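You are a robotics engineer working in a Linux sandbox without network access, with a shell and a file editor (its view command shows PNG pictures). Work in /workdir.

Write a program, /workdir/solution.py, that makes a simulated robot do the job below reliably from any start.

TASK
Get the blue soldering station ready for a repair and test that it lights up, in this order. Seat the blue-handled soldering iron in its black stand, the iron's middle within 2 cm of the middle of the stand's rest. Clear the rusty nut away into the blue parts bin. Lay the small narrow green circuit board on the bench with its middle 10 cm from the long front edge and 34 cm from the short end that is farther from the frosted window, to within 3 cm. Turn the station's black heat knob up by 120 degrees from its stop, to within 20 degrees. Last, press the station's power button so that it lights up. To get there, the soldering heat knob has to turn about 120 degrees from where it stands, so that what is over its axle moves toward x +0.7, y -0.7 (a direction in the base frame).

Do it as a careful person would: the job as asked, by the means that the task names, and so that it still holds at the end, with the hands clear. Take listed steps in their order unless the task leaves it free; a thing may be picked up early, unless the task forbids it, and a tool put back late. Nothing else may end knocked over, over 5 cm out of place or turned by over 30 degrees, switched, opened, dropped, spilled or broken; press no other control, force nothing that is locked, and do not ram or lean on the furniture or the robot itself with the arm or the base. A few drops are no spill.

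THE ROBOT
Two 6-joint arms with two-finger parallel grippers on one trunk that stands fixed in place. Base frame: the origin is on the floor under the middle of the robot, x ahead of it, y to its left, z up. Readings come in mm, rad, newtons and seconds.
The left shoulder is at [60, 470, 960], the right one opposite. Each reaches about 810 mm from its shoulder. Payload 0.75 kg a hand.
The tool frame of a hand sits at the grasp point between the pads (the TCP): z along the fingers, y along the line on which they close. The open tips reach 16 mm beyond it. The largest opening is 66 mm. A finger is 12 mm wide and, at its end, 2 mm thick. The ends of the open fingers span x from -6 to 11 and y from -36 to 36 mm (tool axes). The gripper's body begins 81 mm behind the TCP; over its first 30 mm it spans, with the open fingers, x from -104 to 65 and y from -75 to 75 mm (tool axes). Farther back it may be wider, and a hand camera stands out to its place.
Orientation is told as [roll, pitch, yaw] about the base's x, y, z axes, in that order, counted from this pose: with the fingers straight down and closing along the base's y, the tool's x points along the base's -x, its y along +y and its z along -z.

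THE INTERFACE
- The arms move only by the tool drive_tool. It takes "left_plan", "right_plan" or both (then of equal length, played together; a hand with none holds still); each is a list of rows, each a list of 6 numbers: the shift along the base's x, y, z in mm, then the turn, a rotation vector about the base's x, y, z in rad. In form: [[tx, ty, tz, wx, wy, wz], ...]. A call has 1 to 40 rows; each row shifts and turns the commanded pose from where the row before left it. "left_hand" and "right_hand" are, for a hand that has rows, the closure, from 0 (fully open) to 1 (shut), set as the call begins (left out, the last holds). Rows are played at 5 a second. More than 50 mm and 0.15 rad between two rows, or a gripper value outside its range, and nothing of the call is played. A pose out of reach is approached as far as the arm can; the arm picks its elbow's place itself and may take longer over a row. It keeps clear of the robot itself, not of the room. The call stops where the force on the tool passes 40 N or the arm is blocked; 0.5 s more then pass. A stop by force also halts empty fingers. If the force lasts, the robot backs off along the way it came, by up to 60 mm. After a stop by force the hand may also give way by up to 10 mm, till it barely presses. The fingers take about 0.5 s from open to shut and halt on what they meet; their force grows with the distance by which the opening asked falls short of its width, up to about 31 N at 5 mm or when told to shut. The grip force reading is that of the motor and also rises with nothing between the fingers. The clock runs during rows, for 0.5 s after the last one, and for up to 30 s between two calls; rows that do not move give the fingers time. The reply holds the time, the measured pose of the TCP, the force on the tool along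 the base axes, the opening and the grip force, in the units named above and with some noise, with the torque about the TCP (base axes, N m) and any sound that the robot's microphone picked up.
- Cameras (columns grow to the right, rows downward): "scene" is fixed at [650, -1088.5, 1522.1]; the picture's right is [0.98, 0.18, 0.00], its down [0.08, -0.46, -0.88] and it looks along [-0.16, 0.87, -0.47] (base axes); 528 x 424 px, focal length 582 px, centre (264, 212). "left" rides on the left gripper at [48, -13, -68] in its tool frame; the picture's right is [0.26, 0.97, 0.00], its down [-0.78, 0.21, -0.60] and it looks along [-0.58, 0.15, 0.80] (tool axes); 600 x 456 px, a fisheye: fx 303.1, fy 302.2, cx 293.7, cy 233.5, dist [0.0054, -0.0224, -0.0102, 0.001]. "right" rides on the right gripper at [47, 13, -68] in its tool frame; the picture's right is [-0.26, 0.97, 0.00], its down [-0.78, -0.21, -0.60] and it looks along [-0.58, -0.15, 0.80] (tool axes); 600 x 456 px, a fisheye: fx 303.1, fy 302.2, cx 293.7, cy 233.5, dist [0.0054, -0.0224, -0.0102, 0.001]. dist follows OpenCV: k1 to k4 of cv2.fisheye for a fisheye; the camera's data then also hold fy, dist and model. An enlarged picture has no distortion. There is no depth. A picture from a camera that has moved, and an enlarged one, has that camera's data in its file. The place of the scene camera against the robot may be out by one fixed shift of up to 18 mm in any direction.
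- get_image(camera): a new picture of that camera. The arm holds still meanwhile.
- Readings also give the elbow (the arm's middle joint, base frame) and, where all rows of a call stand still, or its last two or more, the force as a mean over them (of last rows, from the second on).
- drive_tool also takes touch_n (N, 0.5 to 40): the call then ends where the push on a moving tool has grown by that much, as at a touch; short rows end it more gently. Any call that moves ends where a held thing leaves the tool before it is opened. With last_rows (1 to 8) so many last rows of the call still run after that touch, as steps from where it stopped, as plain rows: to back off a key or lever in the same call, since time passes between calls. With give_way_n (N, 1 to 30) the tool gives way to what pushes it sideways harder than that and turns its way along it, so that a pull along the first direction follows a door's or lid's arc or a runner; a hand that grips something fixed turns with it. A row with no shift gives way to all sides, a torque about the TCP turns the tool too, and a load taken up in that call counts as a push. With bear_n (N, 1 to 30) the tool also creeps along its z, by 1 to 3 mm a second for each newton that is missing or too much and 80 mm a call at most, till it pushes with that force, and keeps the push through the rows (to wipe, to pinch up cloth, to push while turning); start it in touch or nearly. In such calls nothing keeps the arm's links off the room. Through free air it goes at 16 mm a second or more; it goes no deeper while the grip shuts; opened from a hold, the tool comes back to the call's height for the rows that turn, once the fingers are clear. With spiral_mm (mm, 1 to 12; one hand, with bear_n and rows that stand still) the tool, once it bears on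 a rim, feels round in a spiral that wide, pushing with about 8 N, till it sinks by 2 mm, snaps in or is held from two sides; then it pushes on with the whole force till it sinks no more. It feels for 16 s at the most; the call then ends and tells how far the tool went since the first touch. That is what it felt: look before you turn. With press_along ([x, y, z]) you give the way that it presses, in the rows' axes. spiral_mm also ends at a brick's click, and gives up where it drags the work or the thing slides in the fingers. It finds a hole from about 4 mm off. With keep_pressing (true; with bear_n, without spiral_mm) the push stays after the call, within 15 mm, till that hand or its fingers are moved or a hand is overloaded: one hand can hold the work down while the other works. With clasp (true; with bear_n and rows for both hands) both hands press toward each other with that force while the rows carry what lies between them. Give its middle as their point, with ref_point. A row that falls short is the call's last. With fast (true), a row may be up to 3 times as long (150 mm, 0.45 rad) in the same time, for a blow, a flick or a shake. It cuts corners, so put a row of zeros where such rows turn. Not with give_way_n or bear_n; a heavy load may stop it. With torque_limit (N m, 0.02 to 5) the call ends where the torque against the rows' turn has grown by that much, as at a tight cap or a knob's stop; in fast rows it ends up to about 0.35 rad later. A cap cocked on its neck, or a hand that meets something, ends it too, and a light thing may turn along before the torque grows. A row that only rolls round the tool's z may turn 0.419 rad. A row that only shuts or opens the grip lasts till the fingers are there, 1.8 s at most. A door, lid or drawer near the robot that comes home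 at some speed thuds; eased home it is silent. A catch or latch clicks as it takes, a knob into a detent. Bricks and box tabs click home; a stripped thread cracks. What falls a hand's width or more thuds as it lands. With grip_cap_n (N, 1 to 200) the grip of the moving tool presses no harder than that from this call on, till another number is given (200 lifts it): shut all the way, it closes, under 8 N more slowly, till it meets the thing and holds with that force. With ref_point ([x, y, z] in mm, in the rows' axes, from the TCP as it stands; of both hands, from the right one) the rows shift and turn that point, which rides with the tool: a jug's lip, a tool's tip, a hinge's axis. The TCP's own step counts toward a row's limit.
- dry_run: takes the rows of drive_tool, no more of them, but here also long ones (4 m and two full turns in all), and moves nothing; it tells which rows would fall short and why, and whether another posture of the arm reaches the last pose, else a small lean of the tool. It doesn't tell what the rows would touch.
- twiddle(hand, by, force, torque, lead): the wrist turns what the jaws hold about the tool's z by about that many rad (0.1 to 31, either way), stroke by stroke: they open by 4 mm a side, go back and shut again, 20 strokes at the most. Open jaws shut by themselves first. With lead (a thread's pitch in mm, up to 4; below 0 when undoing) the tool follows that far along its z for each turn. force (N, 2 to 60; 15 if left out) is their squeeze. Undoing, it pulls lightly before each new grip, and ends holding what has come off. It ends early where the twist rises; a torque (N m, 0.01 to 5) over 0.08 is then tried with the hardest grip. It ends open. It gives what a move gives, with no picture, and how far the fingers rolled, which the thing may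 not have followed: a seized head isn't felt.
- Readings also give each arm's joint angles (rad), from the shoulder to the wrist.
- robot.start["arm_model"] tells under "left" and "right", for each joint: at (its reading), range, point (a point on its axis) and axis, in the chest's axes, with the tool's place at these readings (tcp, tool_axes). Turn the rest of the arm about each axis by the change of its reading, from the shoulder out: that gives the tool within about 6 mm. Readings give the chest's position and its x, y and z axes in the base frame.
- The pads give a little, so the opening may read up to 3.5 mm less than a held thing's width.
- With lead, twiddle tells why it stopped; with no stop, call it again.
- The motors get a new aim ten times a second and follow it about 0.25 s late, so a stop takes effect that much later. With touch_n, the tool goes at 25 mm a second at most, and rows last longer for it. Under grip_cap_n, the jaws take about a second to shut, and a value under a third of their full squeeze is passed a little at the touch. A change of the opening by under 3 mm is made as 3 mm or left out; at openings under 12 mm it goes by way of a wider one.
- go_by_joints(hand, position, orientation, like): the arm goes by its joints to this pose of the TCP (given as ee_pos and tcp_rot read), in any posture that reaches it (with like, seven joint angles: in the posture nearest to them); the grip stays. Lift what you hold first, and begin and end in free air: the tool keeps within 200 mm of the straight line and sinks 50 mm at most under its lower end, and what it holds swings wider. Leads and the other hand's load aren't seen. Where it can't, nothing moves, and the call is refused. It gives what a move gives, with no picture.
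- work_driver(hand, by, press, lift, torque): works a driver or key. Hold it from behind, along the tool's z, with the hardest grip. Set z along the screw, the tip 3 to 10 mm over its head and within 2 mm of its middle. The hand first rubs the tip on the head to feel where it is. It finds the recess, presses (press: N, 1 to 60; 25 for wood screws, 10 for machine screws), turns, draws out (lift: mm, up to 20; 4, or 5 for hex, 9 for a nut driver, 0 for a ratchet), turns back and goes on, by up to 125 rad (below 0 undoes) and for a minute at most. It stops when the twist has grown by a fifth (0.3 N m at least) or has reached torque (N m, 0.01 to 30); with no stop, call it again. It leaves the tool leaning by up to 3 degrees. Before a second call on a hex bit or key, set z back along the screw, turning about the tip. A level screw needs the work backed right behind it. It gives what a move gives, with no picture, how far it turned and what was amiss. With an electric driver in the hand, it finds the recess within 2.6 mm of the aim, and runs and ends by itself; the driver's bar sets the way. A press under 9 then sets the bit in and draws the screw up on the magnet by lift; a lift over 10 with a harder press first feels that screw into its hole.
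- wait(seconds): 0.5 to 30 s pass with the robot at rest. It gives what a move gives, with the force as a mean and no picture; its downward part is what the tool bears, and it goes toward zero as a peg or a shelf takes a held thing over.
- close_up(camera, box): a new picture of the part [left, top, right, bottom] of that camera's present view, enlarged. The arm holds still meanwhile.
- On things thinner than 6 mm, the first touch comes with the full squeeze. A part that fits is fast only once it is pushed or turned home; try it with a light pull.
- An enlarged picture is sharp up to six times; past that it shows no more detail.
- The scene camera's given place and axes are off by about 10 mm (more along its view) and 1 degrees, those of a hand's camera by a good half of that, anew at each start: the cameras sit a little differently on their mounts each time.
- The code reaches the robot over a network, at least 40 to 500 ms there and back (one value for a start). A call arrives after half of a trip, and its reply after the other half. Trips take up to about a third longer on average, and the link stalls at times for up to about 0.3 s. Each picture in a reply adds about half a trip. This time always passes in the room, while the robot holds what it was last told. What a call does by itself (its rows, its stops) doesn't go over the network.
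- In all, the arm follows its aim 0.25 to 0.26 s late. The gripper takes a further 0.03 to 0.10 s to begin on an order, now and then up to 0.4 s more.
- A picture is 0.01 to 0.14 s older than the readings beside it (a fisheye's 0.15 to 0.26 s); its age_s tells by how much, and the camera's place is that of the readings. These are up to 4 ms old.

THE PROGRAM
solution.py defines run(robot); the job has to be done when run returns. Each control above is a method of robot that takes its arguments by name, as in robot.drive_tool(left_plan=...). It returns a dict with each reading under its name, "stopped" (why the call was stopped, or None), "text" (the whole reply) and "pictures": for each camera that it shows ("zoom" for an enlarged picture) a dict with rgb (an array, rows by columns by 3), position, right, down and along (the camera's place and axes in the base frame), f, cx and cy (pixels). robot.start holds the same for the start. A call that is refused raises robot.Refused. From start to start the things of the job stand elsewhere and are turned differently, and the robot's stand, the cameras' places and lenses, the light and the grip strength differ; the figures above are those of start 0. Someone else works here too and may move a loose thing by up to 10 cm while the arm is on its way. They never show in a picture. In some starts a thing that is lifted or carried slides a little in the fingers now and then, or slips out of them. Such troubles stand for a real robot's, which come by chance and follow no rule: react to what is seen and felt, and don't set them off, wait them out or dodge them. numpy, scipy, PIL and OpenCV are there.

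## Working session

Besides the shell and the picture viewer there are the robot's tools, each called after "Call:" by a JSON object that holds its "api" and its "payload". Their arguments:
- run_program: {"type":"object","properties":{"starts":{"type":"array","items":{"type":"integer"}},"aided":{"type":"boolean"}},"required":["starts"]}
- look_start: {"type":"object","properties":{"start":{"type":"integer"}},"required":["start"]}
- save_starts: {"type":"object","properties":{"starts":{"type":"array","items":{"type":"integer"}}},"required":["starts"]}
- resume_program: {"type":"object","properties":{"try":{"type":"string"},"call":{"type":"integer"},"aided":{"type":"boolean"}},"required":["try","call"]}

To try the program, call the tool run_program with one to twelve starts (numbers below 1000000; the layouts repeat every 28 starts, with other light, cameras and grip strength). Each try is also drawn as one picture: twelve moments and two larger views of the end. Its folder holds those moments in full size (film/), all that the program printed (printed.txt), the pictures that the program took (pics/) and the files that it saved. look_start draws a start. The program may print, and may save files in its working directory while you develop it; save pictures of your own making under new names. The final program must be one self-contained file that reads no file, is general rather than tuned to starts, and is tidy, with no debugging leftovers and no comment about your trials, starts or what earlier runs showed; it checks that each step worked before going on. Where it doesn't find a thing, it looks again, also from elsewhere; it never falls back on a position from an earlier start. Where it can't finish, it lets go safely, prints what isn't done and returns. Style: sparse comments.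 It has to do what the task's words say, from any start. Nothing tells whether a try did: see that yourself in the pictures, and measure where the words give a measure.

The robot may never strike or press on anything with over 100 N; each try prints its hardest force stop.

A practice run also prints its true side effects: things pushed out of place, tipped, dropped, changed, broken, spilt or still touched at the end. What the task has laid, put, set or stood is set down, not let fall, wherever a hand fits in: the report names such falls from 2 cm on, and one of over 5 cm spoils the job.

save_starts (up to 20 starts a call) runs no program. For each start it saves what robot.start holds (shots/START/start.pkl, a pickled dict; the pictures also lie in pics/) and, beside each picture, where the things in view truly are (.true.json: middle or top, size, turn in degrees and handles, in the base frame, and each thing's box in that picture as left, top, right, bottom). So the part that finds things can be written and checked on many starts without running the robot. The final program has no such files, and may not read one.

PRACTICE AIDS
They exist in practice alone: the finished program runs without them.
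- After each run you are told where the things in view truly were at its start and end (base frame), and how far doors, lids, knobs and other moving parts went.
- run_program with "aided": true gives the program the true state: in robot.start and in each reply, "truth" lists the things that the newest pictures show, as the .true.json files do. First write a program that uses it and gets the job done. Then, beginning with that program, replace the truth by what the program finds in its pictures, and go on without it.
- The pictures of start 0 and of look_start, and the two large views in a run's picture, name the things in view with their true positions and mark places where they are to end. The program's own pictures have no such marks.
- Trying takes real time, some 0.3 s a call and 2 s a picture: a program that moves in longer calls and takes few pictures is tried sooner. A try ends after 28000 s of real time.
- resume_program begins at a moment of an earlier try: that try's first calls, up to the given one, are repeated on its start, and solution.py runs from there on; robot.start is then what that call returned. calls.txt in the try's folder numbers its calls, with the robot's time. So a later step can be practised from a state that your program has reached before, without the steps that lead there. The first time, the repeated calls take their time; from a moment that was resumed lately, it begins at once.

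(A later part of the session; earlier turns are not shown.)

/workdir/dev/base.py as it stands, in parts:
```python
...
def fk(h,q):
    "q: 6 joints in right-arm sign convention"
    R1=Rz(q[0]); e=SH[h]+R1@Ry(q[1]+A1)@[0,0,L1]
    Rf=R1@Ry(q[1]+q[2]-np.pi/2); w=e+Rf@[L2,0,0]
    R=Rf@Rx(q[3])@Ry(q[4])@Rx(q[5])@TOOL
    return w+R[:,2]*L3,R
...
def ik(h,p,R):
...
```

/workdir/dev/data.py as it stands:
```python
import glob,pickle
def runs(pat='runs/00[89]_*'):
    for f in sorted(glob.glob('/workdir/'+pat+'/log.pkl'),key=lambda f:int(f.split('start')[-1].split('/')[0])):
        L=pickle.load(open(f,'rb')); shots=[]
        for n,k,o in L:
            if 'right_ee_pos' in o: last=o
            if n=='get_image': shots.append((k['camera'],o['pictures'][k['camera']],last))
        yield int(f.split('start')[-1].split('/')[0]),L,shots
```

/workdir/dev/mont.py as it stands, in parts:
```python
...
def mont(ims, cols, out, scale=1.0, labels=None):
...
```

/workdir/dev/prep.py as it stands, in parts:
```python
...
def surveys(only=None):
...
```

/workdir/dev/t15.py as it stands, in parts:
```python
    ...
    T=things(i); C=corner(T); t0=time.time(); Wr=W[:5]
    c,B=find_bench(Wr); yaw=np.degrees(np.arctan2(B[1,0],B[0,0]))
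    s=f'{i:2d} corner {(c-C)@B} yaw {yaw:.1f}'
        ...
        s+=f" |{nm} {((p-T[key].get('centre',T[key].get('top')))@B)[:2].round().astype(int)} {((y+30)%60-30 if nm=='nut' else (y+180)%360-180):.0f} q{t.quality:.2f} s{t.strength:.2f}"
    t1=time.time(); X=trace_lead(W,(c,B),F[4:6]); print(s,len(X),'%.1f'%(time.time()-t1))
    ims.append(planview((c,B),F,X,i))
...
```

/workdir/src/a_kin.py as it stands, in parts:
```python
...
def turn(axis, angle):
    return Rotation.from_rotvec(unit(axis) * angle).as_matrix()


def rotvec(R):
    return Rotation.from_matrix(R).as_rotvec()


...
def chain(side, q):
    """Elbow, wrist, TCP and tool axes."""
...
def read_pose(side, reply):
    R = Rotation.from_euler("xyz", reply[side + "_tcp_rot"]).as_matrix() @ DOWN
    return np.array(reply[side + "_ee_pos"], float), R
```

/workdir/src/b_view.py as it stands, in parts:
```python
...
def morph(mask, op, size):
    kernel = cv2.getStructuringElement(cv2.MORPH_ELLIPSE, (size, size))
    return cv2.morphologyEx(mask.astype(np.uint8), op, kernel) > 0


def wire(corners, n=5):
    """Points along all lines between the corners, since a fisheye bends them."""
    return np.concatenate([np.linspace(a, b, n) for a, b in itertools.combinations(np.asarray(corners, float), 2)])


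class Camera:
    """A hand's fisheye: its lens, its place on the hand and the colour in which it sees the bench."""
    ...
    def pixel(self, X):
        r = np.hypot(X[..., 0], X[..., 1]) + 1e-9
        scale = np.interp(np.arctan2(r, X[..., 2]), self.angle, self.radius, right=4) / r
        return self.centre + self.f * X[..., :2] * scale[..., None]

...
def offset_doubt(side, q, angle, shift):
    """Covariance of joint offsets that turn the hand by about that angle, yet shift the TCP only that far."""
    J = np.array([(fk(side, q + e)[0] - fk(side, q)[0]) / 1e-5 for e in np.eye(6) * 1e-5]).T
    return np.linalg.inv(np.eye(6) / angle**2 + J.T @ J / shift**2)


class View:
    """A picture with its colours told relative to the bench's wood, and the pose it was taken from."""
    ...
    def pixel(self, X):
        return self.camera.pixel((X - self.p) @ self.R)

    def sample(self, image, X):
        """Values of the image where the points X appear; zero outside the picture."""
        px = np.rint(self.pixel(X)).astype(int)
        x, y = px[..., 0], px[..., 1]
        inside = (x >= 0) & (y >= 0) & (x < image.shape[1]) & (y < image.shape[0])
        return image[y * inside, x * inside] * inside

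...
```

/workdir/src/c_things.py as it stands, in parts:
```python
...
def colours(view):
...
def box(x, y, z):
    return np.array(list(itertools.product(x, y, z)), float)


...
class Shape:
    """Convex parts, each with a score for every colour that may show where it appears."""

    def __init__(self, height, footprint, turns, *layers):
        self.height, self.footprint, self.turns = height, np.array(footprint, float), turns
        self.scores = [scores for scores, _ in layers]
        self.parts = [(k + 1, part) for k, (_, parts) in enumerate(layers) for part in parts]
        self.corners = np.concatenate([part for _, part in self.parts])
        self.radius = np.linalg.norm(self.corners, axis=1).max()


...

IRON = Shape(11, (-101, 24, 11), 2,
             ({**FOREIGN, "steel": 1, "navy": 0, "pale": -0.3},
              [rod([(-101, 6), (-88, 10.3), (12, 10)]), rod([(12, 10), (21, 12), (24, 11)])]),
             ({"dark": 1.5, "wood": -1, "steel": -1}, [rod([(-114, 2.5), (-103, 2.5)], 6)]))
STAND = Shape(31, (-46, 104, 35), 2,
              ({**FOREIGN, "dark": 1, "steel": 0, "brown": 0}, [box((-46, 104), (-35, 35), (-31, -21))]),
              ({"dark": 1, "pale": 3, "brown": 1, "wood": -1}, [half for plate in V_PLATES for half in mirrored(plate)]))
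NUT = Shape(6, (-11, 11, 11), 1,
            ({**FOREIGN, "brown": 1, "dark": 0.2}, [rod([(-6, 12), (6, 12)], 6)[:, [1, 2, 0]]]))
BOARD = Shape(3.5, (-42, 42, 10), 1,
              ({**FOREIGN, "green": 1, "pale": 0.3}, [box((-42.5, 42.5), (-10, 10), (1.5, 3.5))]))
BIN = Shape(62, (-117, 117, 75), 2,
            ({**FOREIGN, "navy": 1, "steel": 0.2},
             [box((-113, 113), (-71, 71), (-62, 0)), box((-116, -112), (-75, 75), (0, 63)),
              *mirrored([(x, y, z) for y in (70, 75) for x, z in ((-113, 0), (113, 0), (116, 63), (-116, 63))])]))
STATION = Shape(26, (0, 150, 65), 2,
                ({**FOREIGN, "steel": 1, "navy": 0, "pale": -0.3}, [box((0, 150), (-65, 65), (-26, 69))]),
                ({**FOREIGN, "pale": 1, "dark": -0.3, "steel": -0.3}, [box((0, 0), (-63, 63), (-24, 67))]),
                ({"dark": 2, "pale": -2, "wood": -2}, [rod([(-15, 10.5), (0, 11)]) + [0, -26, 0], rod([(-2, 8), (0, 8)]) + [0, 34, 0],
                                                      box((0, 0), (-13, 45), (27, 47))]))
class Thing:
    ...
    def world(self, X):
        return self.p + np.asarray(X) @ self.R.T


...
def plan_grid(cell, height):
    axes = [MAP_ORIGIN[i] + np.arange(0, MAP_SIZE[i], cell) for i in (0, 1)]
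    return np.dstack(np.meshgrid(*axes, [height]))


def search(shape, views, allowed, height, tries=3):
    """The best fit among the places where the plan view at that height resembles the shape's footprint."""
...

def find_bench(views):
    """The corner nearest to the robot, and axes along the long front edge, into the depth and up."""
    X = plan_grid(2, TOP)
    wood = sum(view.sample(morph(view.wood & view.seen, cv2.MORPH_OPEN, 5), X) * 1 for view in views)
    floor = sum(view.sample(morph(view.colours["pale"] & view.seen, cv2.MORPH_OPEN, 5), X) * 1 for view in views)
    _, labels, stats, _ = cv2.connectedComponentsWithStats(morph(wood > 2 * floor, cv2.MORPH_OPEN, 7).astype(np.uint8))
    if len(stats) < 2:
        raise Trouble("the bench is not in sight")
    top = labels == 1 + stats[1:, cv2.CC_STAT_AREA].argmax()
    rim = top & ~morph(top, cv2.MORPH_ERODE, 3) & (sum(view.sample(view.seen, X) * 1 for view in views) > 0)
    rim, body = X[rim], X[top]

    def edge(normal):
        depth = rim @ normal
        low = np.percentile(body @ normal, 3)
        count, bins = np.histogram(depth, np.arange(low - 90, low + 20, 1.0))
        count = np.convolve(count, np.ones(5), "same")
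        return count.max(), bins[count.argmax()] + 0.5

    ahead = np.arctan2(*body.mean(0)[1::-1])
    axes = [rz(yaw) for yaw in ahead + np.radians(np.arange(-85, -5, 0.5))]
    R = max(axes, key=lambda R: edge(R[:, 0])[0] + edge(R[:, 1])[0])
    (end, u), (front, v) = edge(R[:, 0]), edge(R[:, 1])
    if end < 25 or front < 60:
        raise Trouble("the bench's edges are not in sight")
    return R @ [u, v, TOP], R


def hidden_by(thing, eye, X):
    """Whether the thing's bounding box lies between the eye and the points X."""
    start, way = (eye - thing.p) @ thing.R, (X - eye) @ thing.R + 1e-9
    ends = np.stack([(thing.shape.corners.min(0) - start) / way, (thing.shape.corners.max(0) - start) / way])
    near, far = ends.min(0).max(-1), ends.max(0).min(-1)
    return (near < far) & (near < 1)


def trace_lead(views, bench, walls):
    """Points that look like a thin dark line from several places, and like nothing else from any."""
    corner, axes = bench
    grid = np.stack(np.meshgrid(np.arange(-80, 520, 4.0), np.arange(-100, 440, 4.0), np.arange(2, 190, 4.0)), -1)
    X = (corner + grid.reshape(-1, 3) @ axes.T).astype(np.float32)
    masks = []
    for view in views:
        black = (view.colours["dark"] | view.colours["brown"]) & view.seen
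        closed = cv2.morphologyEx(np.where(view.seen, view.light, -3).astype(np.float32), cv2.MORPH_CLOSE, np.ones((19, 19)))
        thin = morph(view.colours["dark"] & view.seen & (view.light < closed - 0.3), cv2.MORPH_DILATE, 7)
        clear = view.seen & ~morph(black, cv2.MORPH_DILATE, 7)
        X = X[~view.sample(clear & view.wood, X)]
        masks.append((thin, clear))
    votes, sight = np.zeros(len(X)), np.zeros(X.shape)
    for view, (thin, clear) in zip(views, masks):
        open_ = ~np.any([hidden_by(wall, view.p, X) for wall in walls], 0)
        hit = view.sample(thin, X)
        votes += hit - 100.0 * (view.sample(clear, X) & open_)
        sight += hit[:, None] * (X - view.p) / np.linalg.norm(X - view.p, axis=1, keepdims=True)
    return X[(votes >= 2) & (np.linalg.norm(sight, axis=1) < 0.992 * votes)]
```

View /workdir/dev/a.png

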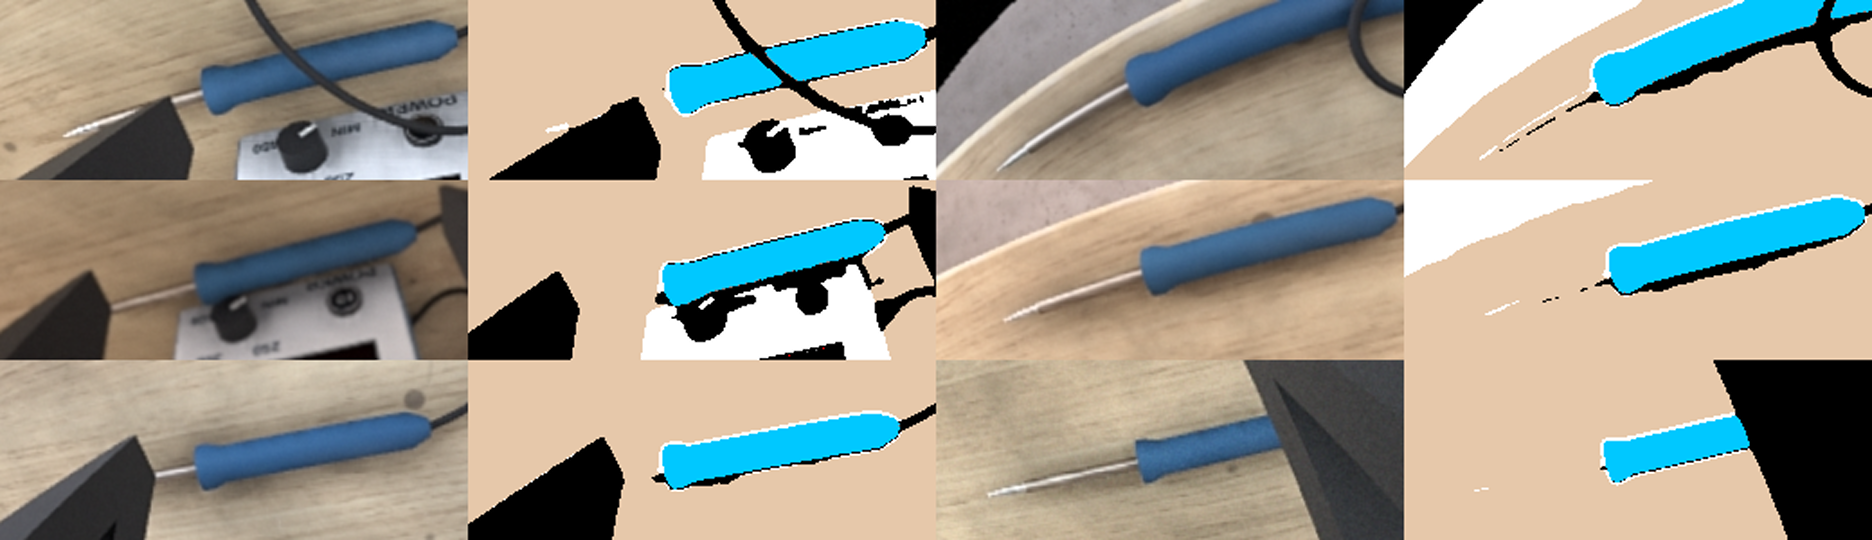

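```bash
cd /workdir; cat > dev/t17.py <<'EOF'
exec(open('dev/prep.py').read())
ims=[]
for i,W in surveys([8,15,16,19]):
    views=W[:5]; X = plan_grid(2, TOP)
    wood = sum(view.sample(morph(view.wood & view.seen, cv2.MORPH_OPEN, 5), X) * 1 for view in views)
    floor = sum(view.sample(morph(view.colours["pale"] & view.seen, cv2.MORPH_OPEN, 5), X) * 1 for view in views)
    ims.append(np.dstack([floor*50,wood*50,(wood>2*floor)*150]).astype(np.uint8))
    ims.append(cv2.resize(views[0].image[...,::-1],(400,304))); ims.append(cv2.resize(views[3].image[...,::-1],(400,304)))
mont.mont(ims,6,'dev/a.png',0.8)
EOF
python3 dev/t17.py | grep -v share
```

```text
(no output)
```

View /workdir/dev/a.png

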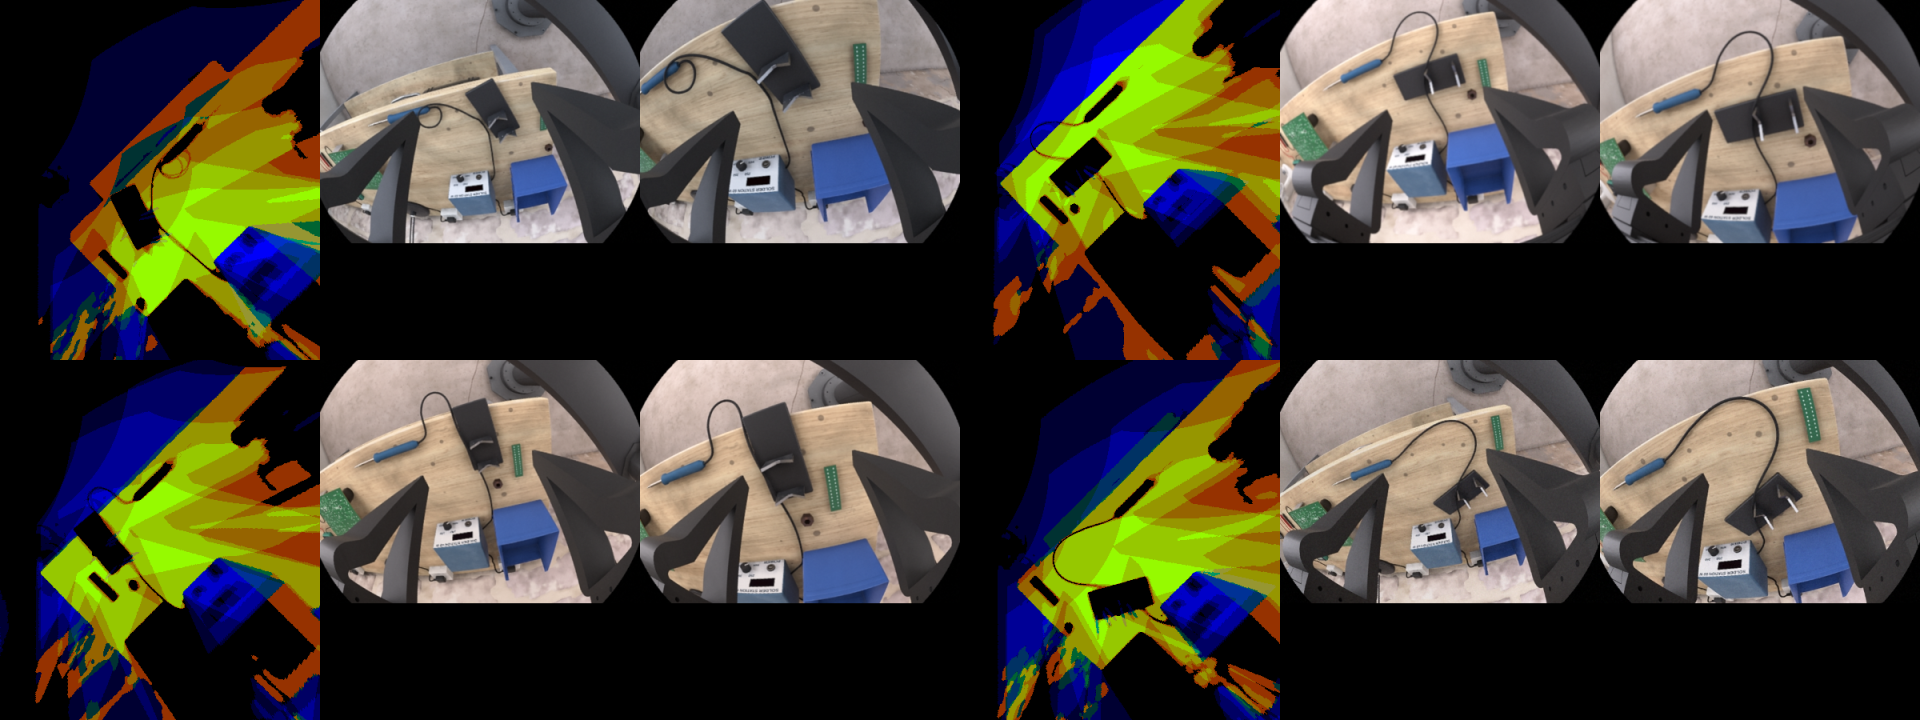

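```bash
cd /workdir; python3 - <<'EOF'
s=open('/workdir/src/c_things.py').read()
a=s.index('def find_bench'); b=s.index('def hidden_by')
s=s[:a]+'''def find_bench(views, station):
    """The corner nearest to the robot, and axes along the long front edge, into the depth and up."""
    X = plan_grid(2, TOP)
    wood = [view.sample(morph(view.wood & view.seen, cv2.MORPH_OPEN, 5), X) for view in views]
    floor = [view.sample(morph(view.colours["pale"] & view.seen, cv2.MORPH_OPEN, 5), X) for view in views]
    rims = [X[morph(w, cv2.MORPH_OPEN, 9) & morph(f, cv2.MORPH_DILATE, 7)] for w, f in zip(wood, floor)]
    core = X[morph(np.sum(wood, 0) - 2 * np.sum(floor, 0) >= 3, cv2.MORPH_OPEN, 21)]

    def edge(normal):
        bins = np.percentile(core @ normal, 3) + np.arange(-200, 30, 1.0)
        count = np.zeros(len(bins) - 1)
        for view, rim in zip(views, rims):
            # From outside, the bench's side and its shelf would pass for its top.
            count += np.histogram(rim @ normal, bins)[0] * np.clip((view.p @ normal - bins[1:]) / 120 + 1, 0, 1)
        count = np.convolve(count, np.ones(7), "same")
        return count.max(), bins[count.argmax()]

    if len(core):
        R = max((rz(np.radians(a) - np.pi / 2) @ station.R for a in np.arange(-15, 15, 0.25)),
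                key=lambda R: edge(R[:, 0])[0] + edge(R[:, 1])[0])
        (end, u), (front, v) = edge(R[:, 0]), edge(R[:, 1])
        print(end, front)
        if end > 50 and front > 100:
            return R @ [u, v, TOP], R
    return None


'''+s[b:]
open('/workdir/src/c_things.py','w').write(s)
s=open('/workdir/dev/t15.py').read()
s=s.replace("c,B=find_bench(Wr);","st=search(STATION,Wr[:1],lambda X:1,95); print('first',(st.world([-8,-26,0])-T['soldering heat knob']['centre']),np.degrees(np.arctan2(st.R[1,0],st.R[0,0])).round(),round(st.quality,2),st.strength.round(2),end=' '); c,B=find_bench(Wr,st);")
open('/workdir/dev/t15.py','w').write(s)
EOF
python3 dev/t15.py | grep -v share
```

```text
first [-3.8  1.3  0. ] 45.0 0.81 1.17 487.0 1228.3895331343626
 2 corner [-3.3 -8.8  0. ] yaw -44.8 |iron [-8 -3] 2 q0.66 s1.64 |stand [-4 -7] 1 q0.93 s1.71 |nut [-5 -4] -30 q0.66 s1.62 |pcb [-5 -5] 1 q0.93 s1.55 |bin [-5 -2] -0 q0.88 s0.69 |stn [-5 -4] -2 q0.82 s1.30 10845 1.9
first [ 3.7 -1.6  0. ] 46.0 0.75 1.27 897.0 2334.2676129742313
 4 corner [ 5.6 -2.9 -0. ] yaw -44.8 |iron [1 1] 1 q0.69 s1.69 |stand [ 6 -1] 1 q0.87 s1.76 |nut [2 0] -28 q0.78 s1.51 |pcb [ 3 -1] 0 q0.88 s1.75 |bin [4 2] 0 q0.93 s1.02 |stn [4 4] 2 q0.76 s1.37 10313 1.8
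first [0.8 0.6 0. ] 45.0 0.76 1.26 797.0 1963.0932949392418
 6 corner [ 1.2 -3.4  0. ] yaw -45.0 |iron [-2  1] 3 q0.65 s1.65 |stand [ 0 -1] 1 q0.90 s1.69 |nut [1 0] -22 q0.56 s1.43 |pcb [0 0] 0 q0.89 s1.75 |bin [2 3] -0 q0.95 s1.01 |stn [0 1] 1 q0.76 s1.34 10677 1.8
first [-7.7  2.8  0. ] 48.0 0.77 1.28 268.0 2532.0
 7 corner [ -2.5 -10.   -0. ] yaw -44.6 |iron [-10  -3] 1 q0.68 s1.56 |stand [-5 -4] 0 q0.92 s1.56 |nut [-7 -6] -28 q0.69 s1.56 |pcb [-7 -7] 1 q0.89 s1.36 |bin [-4 -4] 0 q0.91 s0.97 |stn [-9 -5] 0 q0.78 s1.37 11982 2.0
first [0.9 1.2 0. ] 45.0 0.79 1.16 395.0 307.2993526618135
 8 corner [ 2.6 -2.1  0. ] yaw -45.3 |iron [-9  2] 0 q0.69 s1.51 |stand [0 3] -1 q0.93 s1.57 |nut [-1  1] -25 q0.61 s1.60 |pcb [-1  0] 0 q0.91 s1.71 |bin [1 4] 0 q0.93 s0.94 |stn [-1  2] -2 q0.80 s1.25 12336 1.6
first [ 6.4 -2.5  0. ] 45.0 0.79 1.23 456.0 1870.4051183963134
10 corner [7.7 0.8 0. ] yaw -45.0 |iron [4 7] 3 q0.75 s1.46 |stand [5 6] -0 q0.92 s1.75 |nut [5 4] 17 q0.59 s1.53 |pcb [5 4] 0 q0.86 s1.43 |bin [7 5] -0 q0.77 s0.99 |stn [5 3] -0 q0.81 s1.31 10218 1.9
first [10.   0.9  0. ] 46.0 0.79 1.23 626.0 1277.7445570559296
13 corner [6.8 3.3 0. ] yaw -45.0 |iron [4 5] 1 q0.72 s1.66 |stand [7 7] -0 q0.90 s1.70 |nut [6 6] -26 q0.70 s1.48 |pcb [5 6] 0 q0.91 s1.77 |bin [8 9] -1 q0.94 s0.98 |stn [6 9] 2 q0.80 s1.34 12569 1.8
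first [-4.6 -0.4  0. ] 45.0 0.68 1.23 766.0 3334.0
15 corner [-0.3 -7.2  0. ] yaw -44.8 |iron [-4 -3] 1 q0.65 s1.63 |stand [-4 -2] 1 q0.90 s1.69 |nut [-2 -5] -26 q0.65 s1.56 |pcb [-3 -4] 0 q0.85 s1.72 |bin [-2 -1] -0 q0.94 s1.02 |stn [-4 -3] 0 q0.77 s1.37 12516 2.0
first [-5.9  1.7  0. ] 45.0 0.77 1.26 890.0 1617.3309071867448
16 corner [-1.3 -6.   0. ] yaw -45.0 |iron [-6 -3] 0 q0.68 s1.65 |stand [-3 -1] 1 q0.93 s1.64 |nut [-4 -4] 28 q0.70 s1.56 |pcb [-4 -4] 0 q0.88 s1.79 |bin [-1 -1] -0 q0.92 s0.96 |stn [-5 -3] 1 q0.79 s1.33 10330 2.1
first [ 6.4 -1.9  0. ] 44.0 0.71 1.19 869.0 2260.0
17 corner [ 6.7 -1.7  0. ] yaw -45.0 |iron [1 3] 0 q0.69 s1.64 |stand [5 4] -1 q0.91 s1.65 |nut [4 3] -24 q0.67 s1.54 |pcb [4 3] 0 q0.88 s1.73 |bin [6 6] -0 q0.95 s0.94 |stn [7 6] 1 q0.80 s1.37 10960 1.7
first [ 2.1 -0.2  0. ] 45.0 0.81 1.18 723.0 1204.9014551408968
19 corner [ 3.2 -3.3  0. ] yaw -45.0 |iron [-3  2] 0 q0.71 s1.66 |stand [0 2] 2 q0.89 s1.71 |nut [1 2] -29 q0.65 s1.50 |pcb [1 1] 0 q0.92 s1.76 |bin [4 5] -1 q0.92 s1.05 |stn [2 3] 0 q0.83 s1.29 11766 1.5
first [ 7.1 -0.5  0. ] 44.0 0.87 1.0 691.0 2603.0
22 corner [4.5 1.4 0. ] yaw -45.0 |iron [2 6] 2 q0.72 s1.70 |stand [4 6] -1 q0.93 s1.68 |nut [3 4] 29 q0.63 s1.52 |pcb [3 3] 0 q0.91 s1.68 |bin [2 7] -1 q0.93 s1.00 |stn [4 9] 1 q0.84 s1.36 13739 1.8
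first [4.4 0.4 0. ] 45.0 0.76 1.28 446.0 1709.6430059261413
24 corner [ 3.9 -0.6  0. ] yaw -45.0 |iron [-1  2] 1 q0.68 s1.71 |stand [2 3] 1 q0.93 s1.57 |nut [1 1] -28 q0.74 s1.50 |pcb [3 1] 0 q0.92 s1.59 |bin [4 6] -1 q0.92 s1.03 |stn [4 5] 2 q0.79 s1.37 14056 2.0
first [-0.9  1.9  0. ] 47.0 0.72 1.26 574.0 2056.256391193389
26 corner [ 0.1 -4.8 -0. ] yaw -45.1 |iron [-6  0] 1 q0.68 s1.61 |stand [-2 58] 180 q0.82 s1.73 |nut [-1 -1] 24 q0.59 s1.48 |pcb [-1 -1] 0 q0.87 s1.73 |bin [0 0] 0 q0.82 s0.78 |stn [-1  1] 2 q0.76 s1.34 12133 1.9
```

View /workdir/dev/a.png

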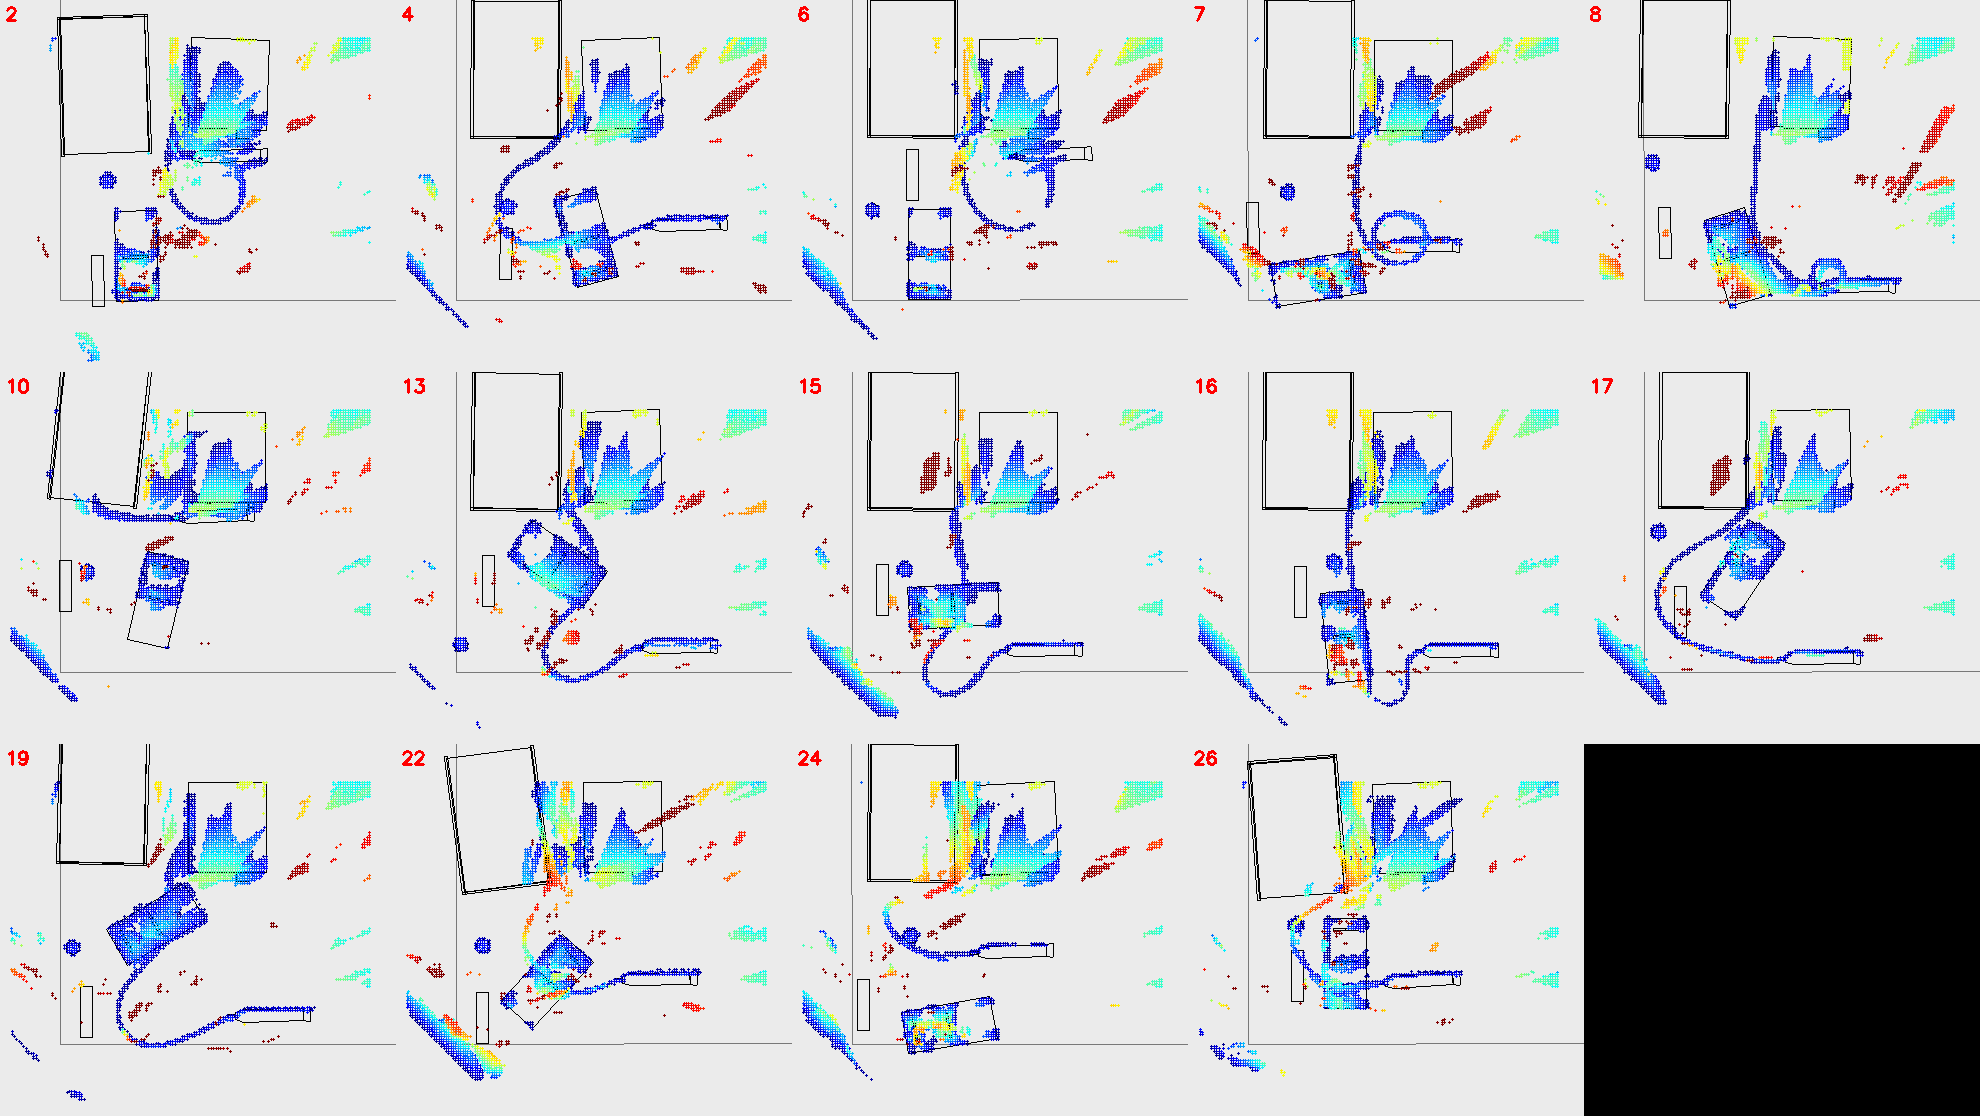

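```bash
cd /workdir
python3 - <<'EOF'
import pickle,numpy as np
L=pickle.load(open('/workdir/runs/006_start0/log.pkl','rb'))
for n,k,o in L:
    if 'right_hand' in k: print(k['right_hand'],o['right_finger_gap'],o['right_finger_force'])
import glob
for f in glob.glob('/workdir/runs/00[2457]*/log.pkl'):
    for n,k,o in pickle.load(open(f,'rb')):
        if o.get('stopped'): print(f,n,{a:b for a,b in k.items() if 'plan' not in a},repr(o['stopped']),[l for l in o['text'].split('\n') if ':' not in l[:22]])
        if 'reach' in o.get('text',''): print('REACH',repr(o['stopped']),[l for l in o['text'].split('\n') if 'reach' in l])
print([k for k in o if k!='pictures'])
EOF
```

```text
0.33 44.0 0.1
0.66 21.9 0.0
1.0 0.0 24.5
0.0 65.6 0.0
/workdir/runs/007_start0/log.pkl drive_tool {'touch_n': 4} "stopped in row 8 (right hand): the force on the tool changed by as much as was asked; the commanded pose now lies on the row's line, as far along as the tool got" ["right joints allow a turn about the tool's z of: [3.142, -2.793]", "stopped in row 8 (right hand): the force on the tool changed by as much as was asked; the commanded pose now lies on the row's line, as far along as the tool got"]
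/workdir/runs/007_start0/log.pkl drive_tool {'touch_n': 8} "stopped in row 2 (right hand): the force on the tool changed by as much as was asked; the commanded pose now lies on the row's line, as far along as the tool got" ["right joints allow a turn about the tool's z of: [3.142, -2.793]", "stopped in row 2 (right hand): the force on the tool changed by as much as was asked; the commanded pose now lies on the row's line, as far along as the tool got"]
REACH None ['right hand out of reach, approached as far as the arm can: row 1 (row 1: joint 5 at its end (1 is at the shoulder); short by 7.0 mm and 0.052 rad)']
REACH None ['right hand out of reach, approached as far as the arm can: row 1 (row 1: joint 5 at its end (1 is at the shoulder); short by 10.0 mm and 0.087 rad)']
REACH None ['right hand out of reach, approached as far as the arm can: row 1 (row 1: joint 5 at its end (1 is at the shoulder); short by 11.0 mm and 0.087 rad)']
REACH None ['right hand out of reach, approached as far as the arm can: row 1 (row 1: joint 5 at its end (1 is at the shoulder); short by 16.0 mm and 0.087 rad)']
REACH None ['right hand out of reach, approached as far as the arm can: row 1 (row 1: joint 5 at its end (1 is at the shoulder); short by 15.0 mm and 0.087 rad)']
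REACH None ['right hand out of reach, approached as far as the arm can: row 2 (row 2: joint 5 at its end (1 is at the shoulder); short by 12.0 mm and 0.035 rad)']
/workdir/runs/004_start0/log.pkl drive_tool {} 'stopped in row 6 (right hand): the force on the tool passed its limit at 40 N (the readings are from after the stop); the commanded pose is now the measured one' ['right hand out of reach, approached as far as the arm can: row 5 (row 5: joint 5 at its end (1 is at the shoulder); short by 11.0 mm and 0.017 rad)', "right joints allow a turn about the tool's z of: [3.142, -2.967]", 'stopped in row 6 (right hand): the force on the tool passed its limit at 40 N (the readings are from after the stop); the commanded pose is now the measured one']
REACH 'stopped in row 6 (right hand): the force on the tool passed its limit at 40 N (the readings are from after the stop); the commanded pose is now the measured one' ['right hand out of reach, approached as far as the arm can: row 5 (row 5: joint 5 at its end (1 is at the shoulder); short by 11.0 mm and 0.017 rad)']
REACH None ['right hand out of reach, approached as far as the arm can: row 2 (row 2: joint 5 at its end (1 is at the shoulder); short by 31.0 mm and 0.087 rad)']
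REACH None ['right hand out of reach, approached as far as the arm can: row 3 (row 3: the arm is stretched; short by 10.0 mm and 0.017 rad)']
['stopped', 'text', 'taken', 'truth']
```

```bash
cd /workdir; cat > src/d_arm.py <<'EOF'


# ---------------------------------------------------------------- arms

LOWER, UPPER_LIMIT = np.array([-2.5, -1.5, 0.33, -2.6, 0.25, -2.9]), np.array([2.5, 1.19, 2.7, 2.6, 2.16, 2.9])
OPEN = 66.0


def eased(n):
    t = np.arange(1, n + 1) / n
    return 0.4 * t + 0.6 * t * t * (3 - 2 * t)


def span(first, second):
    """Distance and angle between two poses."""
    return np.linalg.norm(first[0] - second[0]), np.linalg.norm(rotvec(first[1] @ second[1].T))


class Arm:
    """Moves to true poses: it allows for the joints' offsets, found by the camera, and for their friction."""

    def __init__(self, robot, side):
        self.robot, self.side = robot, side
        self.camera = Camera(robot.start["pictures"][side], read_pose(side, robot.start))
        self.note(robot.start)
        self.aim, self.bias = self.read, np.zeros((2, 6))
        self.offset, self.doubt, self.checked_at = np.zeros(6), offset_doubt(side, self.read, 0.06, 8), self.read
        self.load = None

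    def note(self, reply):
        self.read = ik(self.side, *read_pose(self.side, reply))
        self.gap, self.squeeze = reply[self.side + "_finger_gap"], reply[self.side + "_finger_force"]

    @property
    def q(self):
        return self.read + self.offset

    @property
    def pose(self):
        return fk(self.side, self.q)

    def solve(self, p, R):
        q = ik(self.side, np.asarray(p, float), R)
        return q if q is not None and (q - self.offset > LOWER).all() and (q - self.offset < UPPER_LIMIT).all() else None

    def slack(self, q):
        """By how much each joint stays above its command when it last moved up, and when it last moved down."""
        lever = sum(np.hypot(*(p - SHOULDER[self.side])[:2]) for p in chain(self.side, q)[:3]) / 300
        return np.array([[-2.7, 2.3 * lever - 3, -1, -3, -3, -3], [2.7, 8.8 * lever + 10.7, 12, 3, 6, 3]]) / 1000 + self.bias

    def drive(self, aims, closure=None, **options):
        """Command these joint angles in turn. Returns why the arm stopped short, or None."""
        poses = [fk(self.side, self.aim)]
        for start, end in zip([self.aim, *aims], aims):
            shift, angle = span(fk(self.side, start), fk(self.side, end))
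            poses += [fk(self.side, q) for q in np.linspace(start, end, 2 + int(max(shift / 45, angle / 0.13)))[1:]]
        poses += [poses[-1]] * 2
        rows = [[*map(float, b[0] - a[0]), *map(float, rotvec(b[1] @ a[1].T))] for a, b in zip(poses, poses[1:])]
        if closure is not None:
            options[self.side + "_hand"] = float(closure)
        for k in range(0, len(rows), 40):
            reply = self.robot.drive_tool(**{self.side + "_plan": rows[k:k + 40]}, **options)
            self.note(reply)
            if reply["stopped"] or "out of reach" in reply["text"]:
                self.aim, self.bias = self.read, np.zeros((2, 6))
                return reply["stopped"] or "out of reach"
        self.aim = aims[-1] if len(aims) else self.aim
        return None

    def follow(self, path, settle=None, **options):
        """Go through these true joint angles; with settle, correct till the TCP is within that many mm."""
        for _ in range(4):
            q, lag, aims = self.read, self.read - self.aim, []
            for target in np.array(path) - self.offset:
                limits = self.slack(target)
                lag, q = np.clip(lag - 8 * (target - q), *limits), target
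                aims.append(target - lag)
            stopped = self.drive(aims, **options)
            if stopped or settle is None:
                return stopped
            pinned = np.isclose(lag, limits)
            self.bias = np.clip(self.bias + np.where(pinned, 1, 0.5 * pinned.any(0)) * (self.read - q), -0.04, 0.04)
            if span(self.pose, fk(self.side, path[-1]))[0] < settle:
                break
            path = path[-1:]
        return None

    def glide(self, start, end, step=25):
        shift, angle = span(fk(self.side, start), fk(self.side, end))
        n = 1 + int(1.3 * max(shift / step, angle / 0.1, np.abs(end - start).max() / 0.13))
        return list(start + eased(n)[:, None] * (end - start))

    def line(self, start, end, step=8):
        """Joint angles along the straight way between two poses, or None if some are out of reach."""
        shift, angle = span(start, end)
        swing = rotvec(end[1] @ start[1].T)
        path = [self.solve(start[0] + t * (end[0] - start[0]), Rotation.from_rotvec(t * swing).as_matrix() @ start[1])
                for t in eased(1 + int(max(shift / step, angle / 0.06)))]
        return None if any(q is None for q in path) else path

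    def jump(self, p, R):
        angles = Rotation.from_matrix(R @ DOWN).as_euler("xyz")
        self.robot.go_by_joints(hand=self.side, position=[*map(float, p)], orientation=[*map(float, angles)])
        self.note(self.robot.wait(seconds=0.5))
        self.aim, self.bias = ik(self.side, np.asarray(p, float), R), np.zeros((2, 6))

    def set_gap(self, gap, **options):
        self.drive([self.aim] * 3, closure=np.clip(1 - gap / OPEN, 0, 1), **options)

    def snap(self):
        return self.robot.get_image(camera=self.side)["pictures"][self.side]["rgb"], self.read, self.gap

    def view(self, shot):
        return View(self.side, self.camera, *shot, self.offset)


def padded(low, high, radius):
    """Balls that fill a box: centres and radii."""
    axes = []
    for a, b in zip(low, high):
        inset = min(radius, (b - a) / 2)
        axes.append(np.linspace(a + inset, b - inset, 1 + int(np.ceil((b - a - 2 * inset) / (1.3 * radius + 2)))))
    return np.array([(*centre, radius) for centre in itertools.product(*axes)])


def hand_balls(side, gap):
    y = 13 if side == "right" else -13
    balls = [padded((-23, -75, -96), (31, 75, -70), 11), [(54, y, -78, 13), (38, y, -85, 12)],
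             padded((-112, -24, -135), (-64, 24, -93), 14), padded((-64, -24, -135), (22, 24, -98), 17),
             [(0, 0, z, 32) for z in (-150, -175, -200)]]
    for z in (15, 12, 8, 3, -3, -10, -18, -27, -37, -48, -60):
        x0, x1, y0, y1 = (np.interp(-z, -FINGER[:, 0], column) for column in FINGER.T[1:])
        slab = padded((x0, y0 + gap / 2, z), (x1, y1 + gap / 2, z), min((y1 - y0) / 2, 7))
        balls += [slab, slab * [1, -1, 1, 1]]
    return np.concatenate(balls)
EOF
python3 - <<'EOF'
s=open('/workdir/src/c_things.py').read()
s=s.replace('''    def __init__(self, height, footprint, turns, *layers):
        self.height, self.footprint, self.turns = height, np.array(footprint, float), turns
''','''    def __init__(self, height, footprint, turns, solids, *layers):
        self.height, self.footprint, self.turns = height, np.array(footprint, float), turns
        self.solids = np.array(solids, float)
''')
s=s.replace("IRON = Shape(11, (-101, 24, 11), 2,\n","IRON = Shape(11, (-101, 24, 11), 2, [[(-101, -11, -11), (24, 11, 11)], [(24, -4, -4), (102, 4, 4)]],\n")
s=s.replace("STAND = Shape(31, (-46, 104, 35), 2,\n","STAND = Shape(31, (-46, 104, 35), 2,\n              [[(-46, -35, -31), (104, 35, -21)], [(-30, -21, -21), (-26, 21, 18)], [(26, -21, -21), (30, 21, 18)]],\n")
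s=s.replace("NUT = Shape(6, (-11, 11, 11), 1,\n","NUT = Shape(6, (-11, 11, 11), 1, [[(-11, -11, -6), (11, 11, 6)]],\n")
s=s.replace("BOARD = Shape(3.5, (-42, 42, 10), 1,\n","BOARD = Shape(3.5, (-42, 42, 10), 1, [[(-42.5, -10, -3.5), (42.5, 10, 3.5)]],\n")
s=s.replace("BIN = Shape(62, (-117, 117, 75), 2,\n","""BIN = Shape(62, (-117, 117, 75), 2,
            [[(-117, -75, -62), (117, 75, -59)], [(-117, -75, -62), (117, -68, 63)], [(-117, 68, -62), (117, 75, 63)],
             [(-117, -75, -62), (-110, 75, 63)], [(110, -75, -62), (117, 75, 3)]],
""")
s=s.replace("STATION = Shape(26, (0, 150, 65), 2,\n","STATION = Shape(26, (0, 150, 65), 2, [[(0, -65, -26), (150, 65, 69)], [(-15, -37, -11), (0, -15, 11)]],\n")
s=s.replace("        print(end, front)\n","")
a=s.index('def trace_lead')
s=s[:a]+'''def distance_to(thing, X):
    """Signed distance from the thing's solid boxes."""
    local = (X - thing.p) @ thing.R
    out = []
    for low, high in thing.shape.solids:
        beyond = np.maximum(low - local, local - high)
        out.append(np.linalg.norm(np.maximum(beyond, 0), axis=-1) + np.minimum(beyond.max(-1), 0))
    return np.min(out, 0)


def outline(view, things):
    mask = np.zeros(view.seen.shape, np.uint8)
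    for thing in things:
        for _, part in thing.shape.parts:
            px = view.pixel(thing.world(wire(box(*zip(part.min(0), part.max(0))))))
            if np.abs(px).max() < 1200:
                cv2.fillConvexPoly(mask, cv2.convexHull(px.astype(np.int32)), 1)
    return mask > 0


def trace_lead(views, corner, axes, things):
    """Points that look like a thin dark line from several places, and like nothing else from any."""
    grid = np.stack(np.meshgrid(np.arange(-60, 460, 4.0), np.arange(-100, 420, 4.0), np.arange(2, 165, 4.0)), -1)
    X = (corner + grid.reshape(-1, 3) @ axes.T).astype(np.float32)
    masks = []
    for view in views:
        dark = view.colours["dark"] & view.seen
        closed = cv2.morphologyEx(np.where(view.seen, view.light, -3).astype(np.float32), cv2.MORPH_CLOSE, np.ones((19, 19)))
        thin = dark & (view.light < closed - 0.45) & ~outline(view, [t for t in things if t.shape in (STAND, NUT, STATION)])
        clear = view.seen & ~morph(dark, cv2.MORPH_DILATE, 7)
        X = X[~view.sample(clear & view.wood, X)]
        masks.append((morph(thin, cv2.MORPH_DILATE, 5), clear))
    votes, sight = np.zeros(len(X)), np.zeros(X.shape)
    for view, (thin, clear) in zip(views, masks):
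        shown = ~np.any([hidden_by(thing, view.p, X) for thing in things], 0)
        hit = view.sample(thin, X)
        votes += hit - 100.0 * (view.sample(clear, X) & shown)
        sight += hit[:, None] * (X - view.p) / np.linalg.norm(X - view.p, axis=1, keepdims=True)
    keep = (votes >= 2) & (np.linalg.norm(sight, axis=1) < 0.985 * votes)
    return X[keep & (np.min([distance_to(thing, X) for thing in things], 0) > 5)]
'''
open('/workdir/src/c_things.py','w').write(s)
s=open('/workdir/dev/t15.py').read()
s=s.replace("trace_lead(W,(c,B),F[4:6])","trace_lead(W,c,B,F)")
open('/workdir/dev/t15.py','w').write(s)
EOF
python3 dev/t15.py >/dev/null
```

```text
(no output)
```

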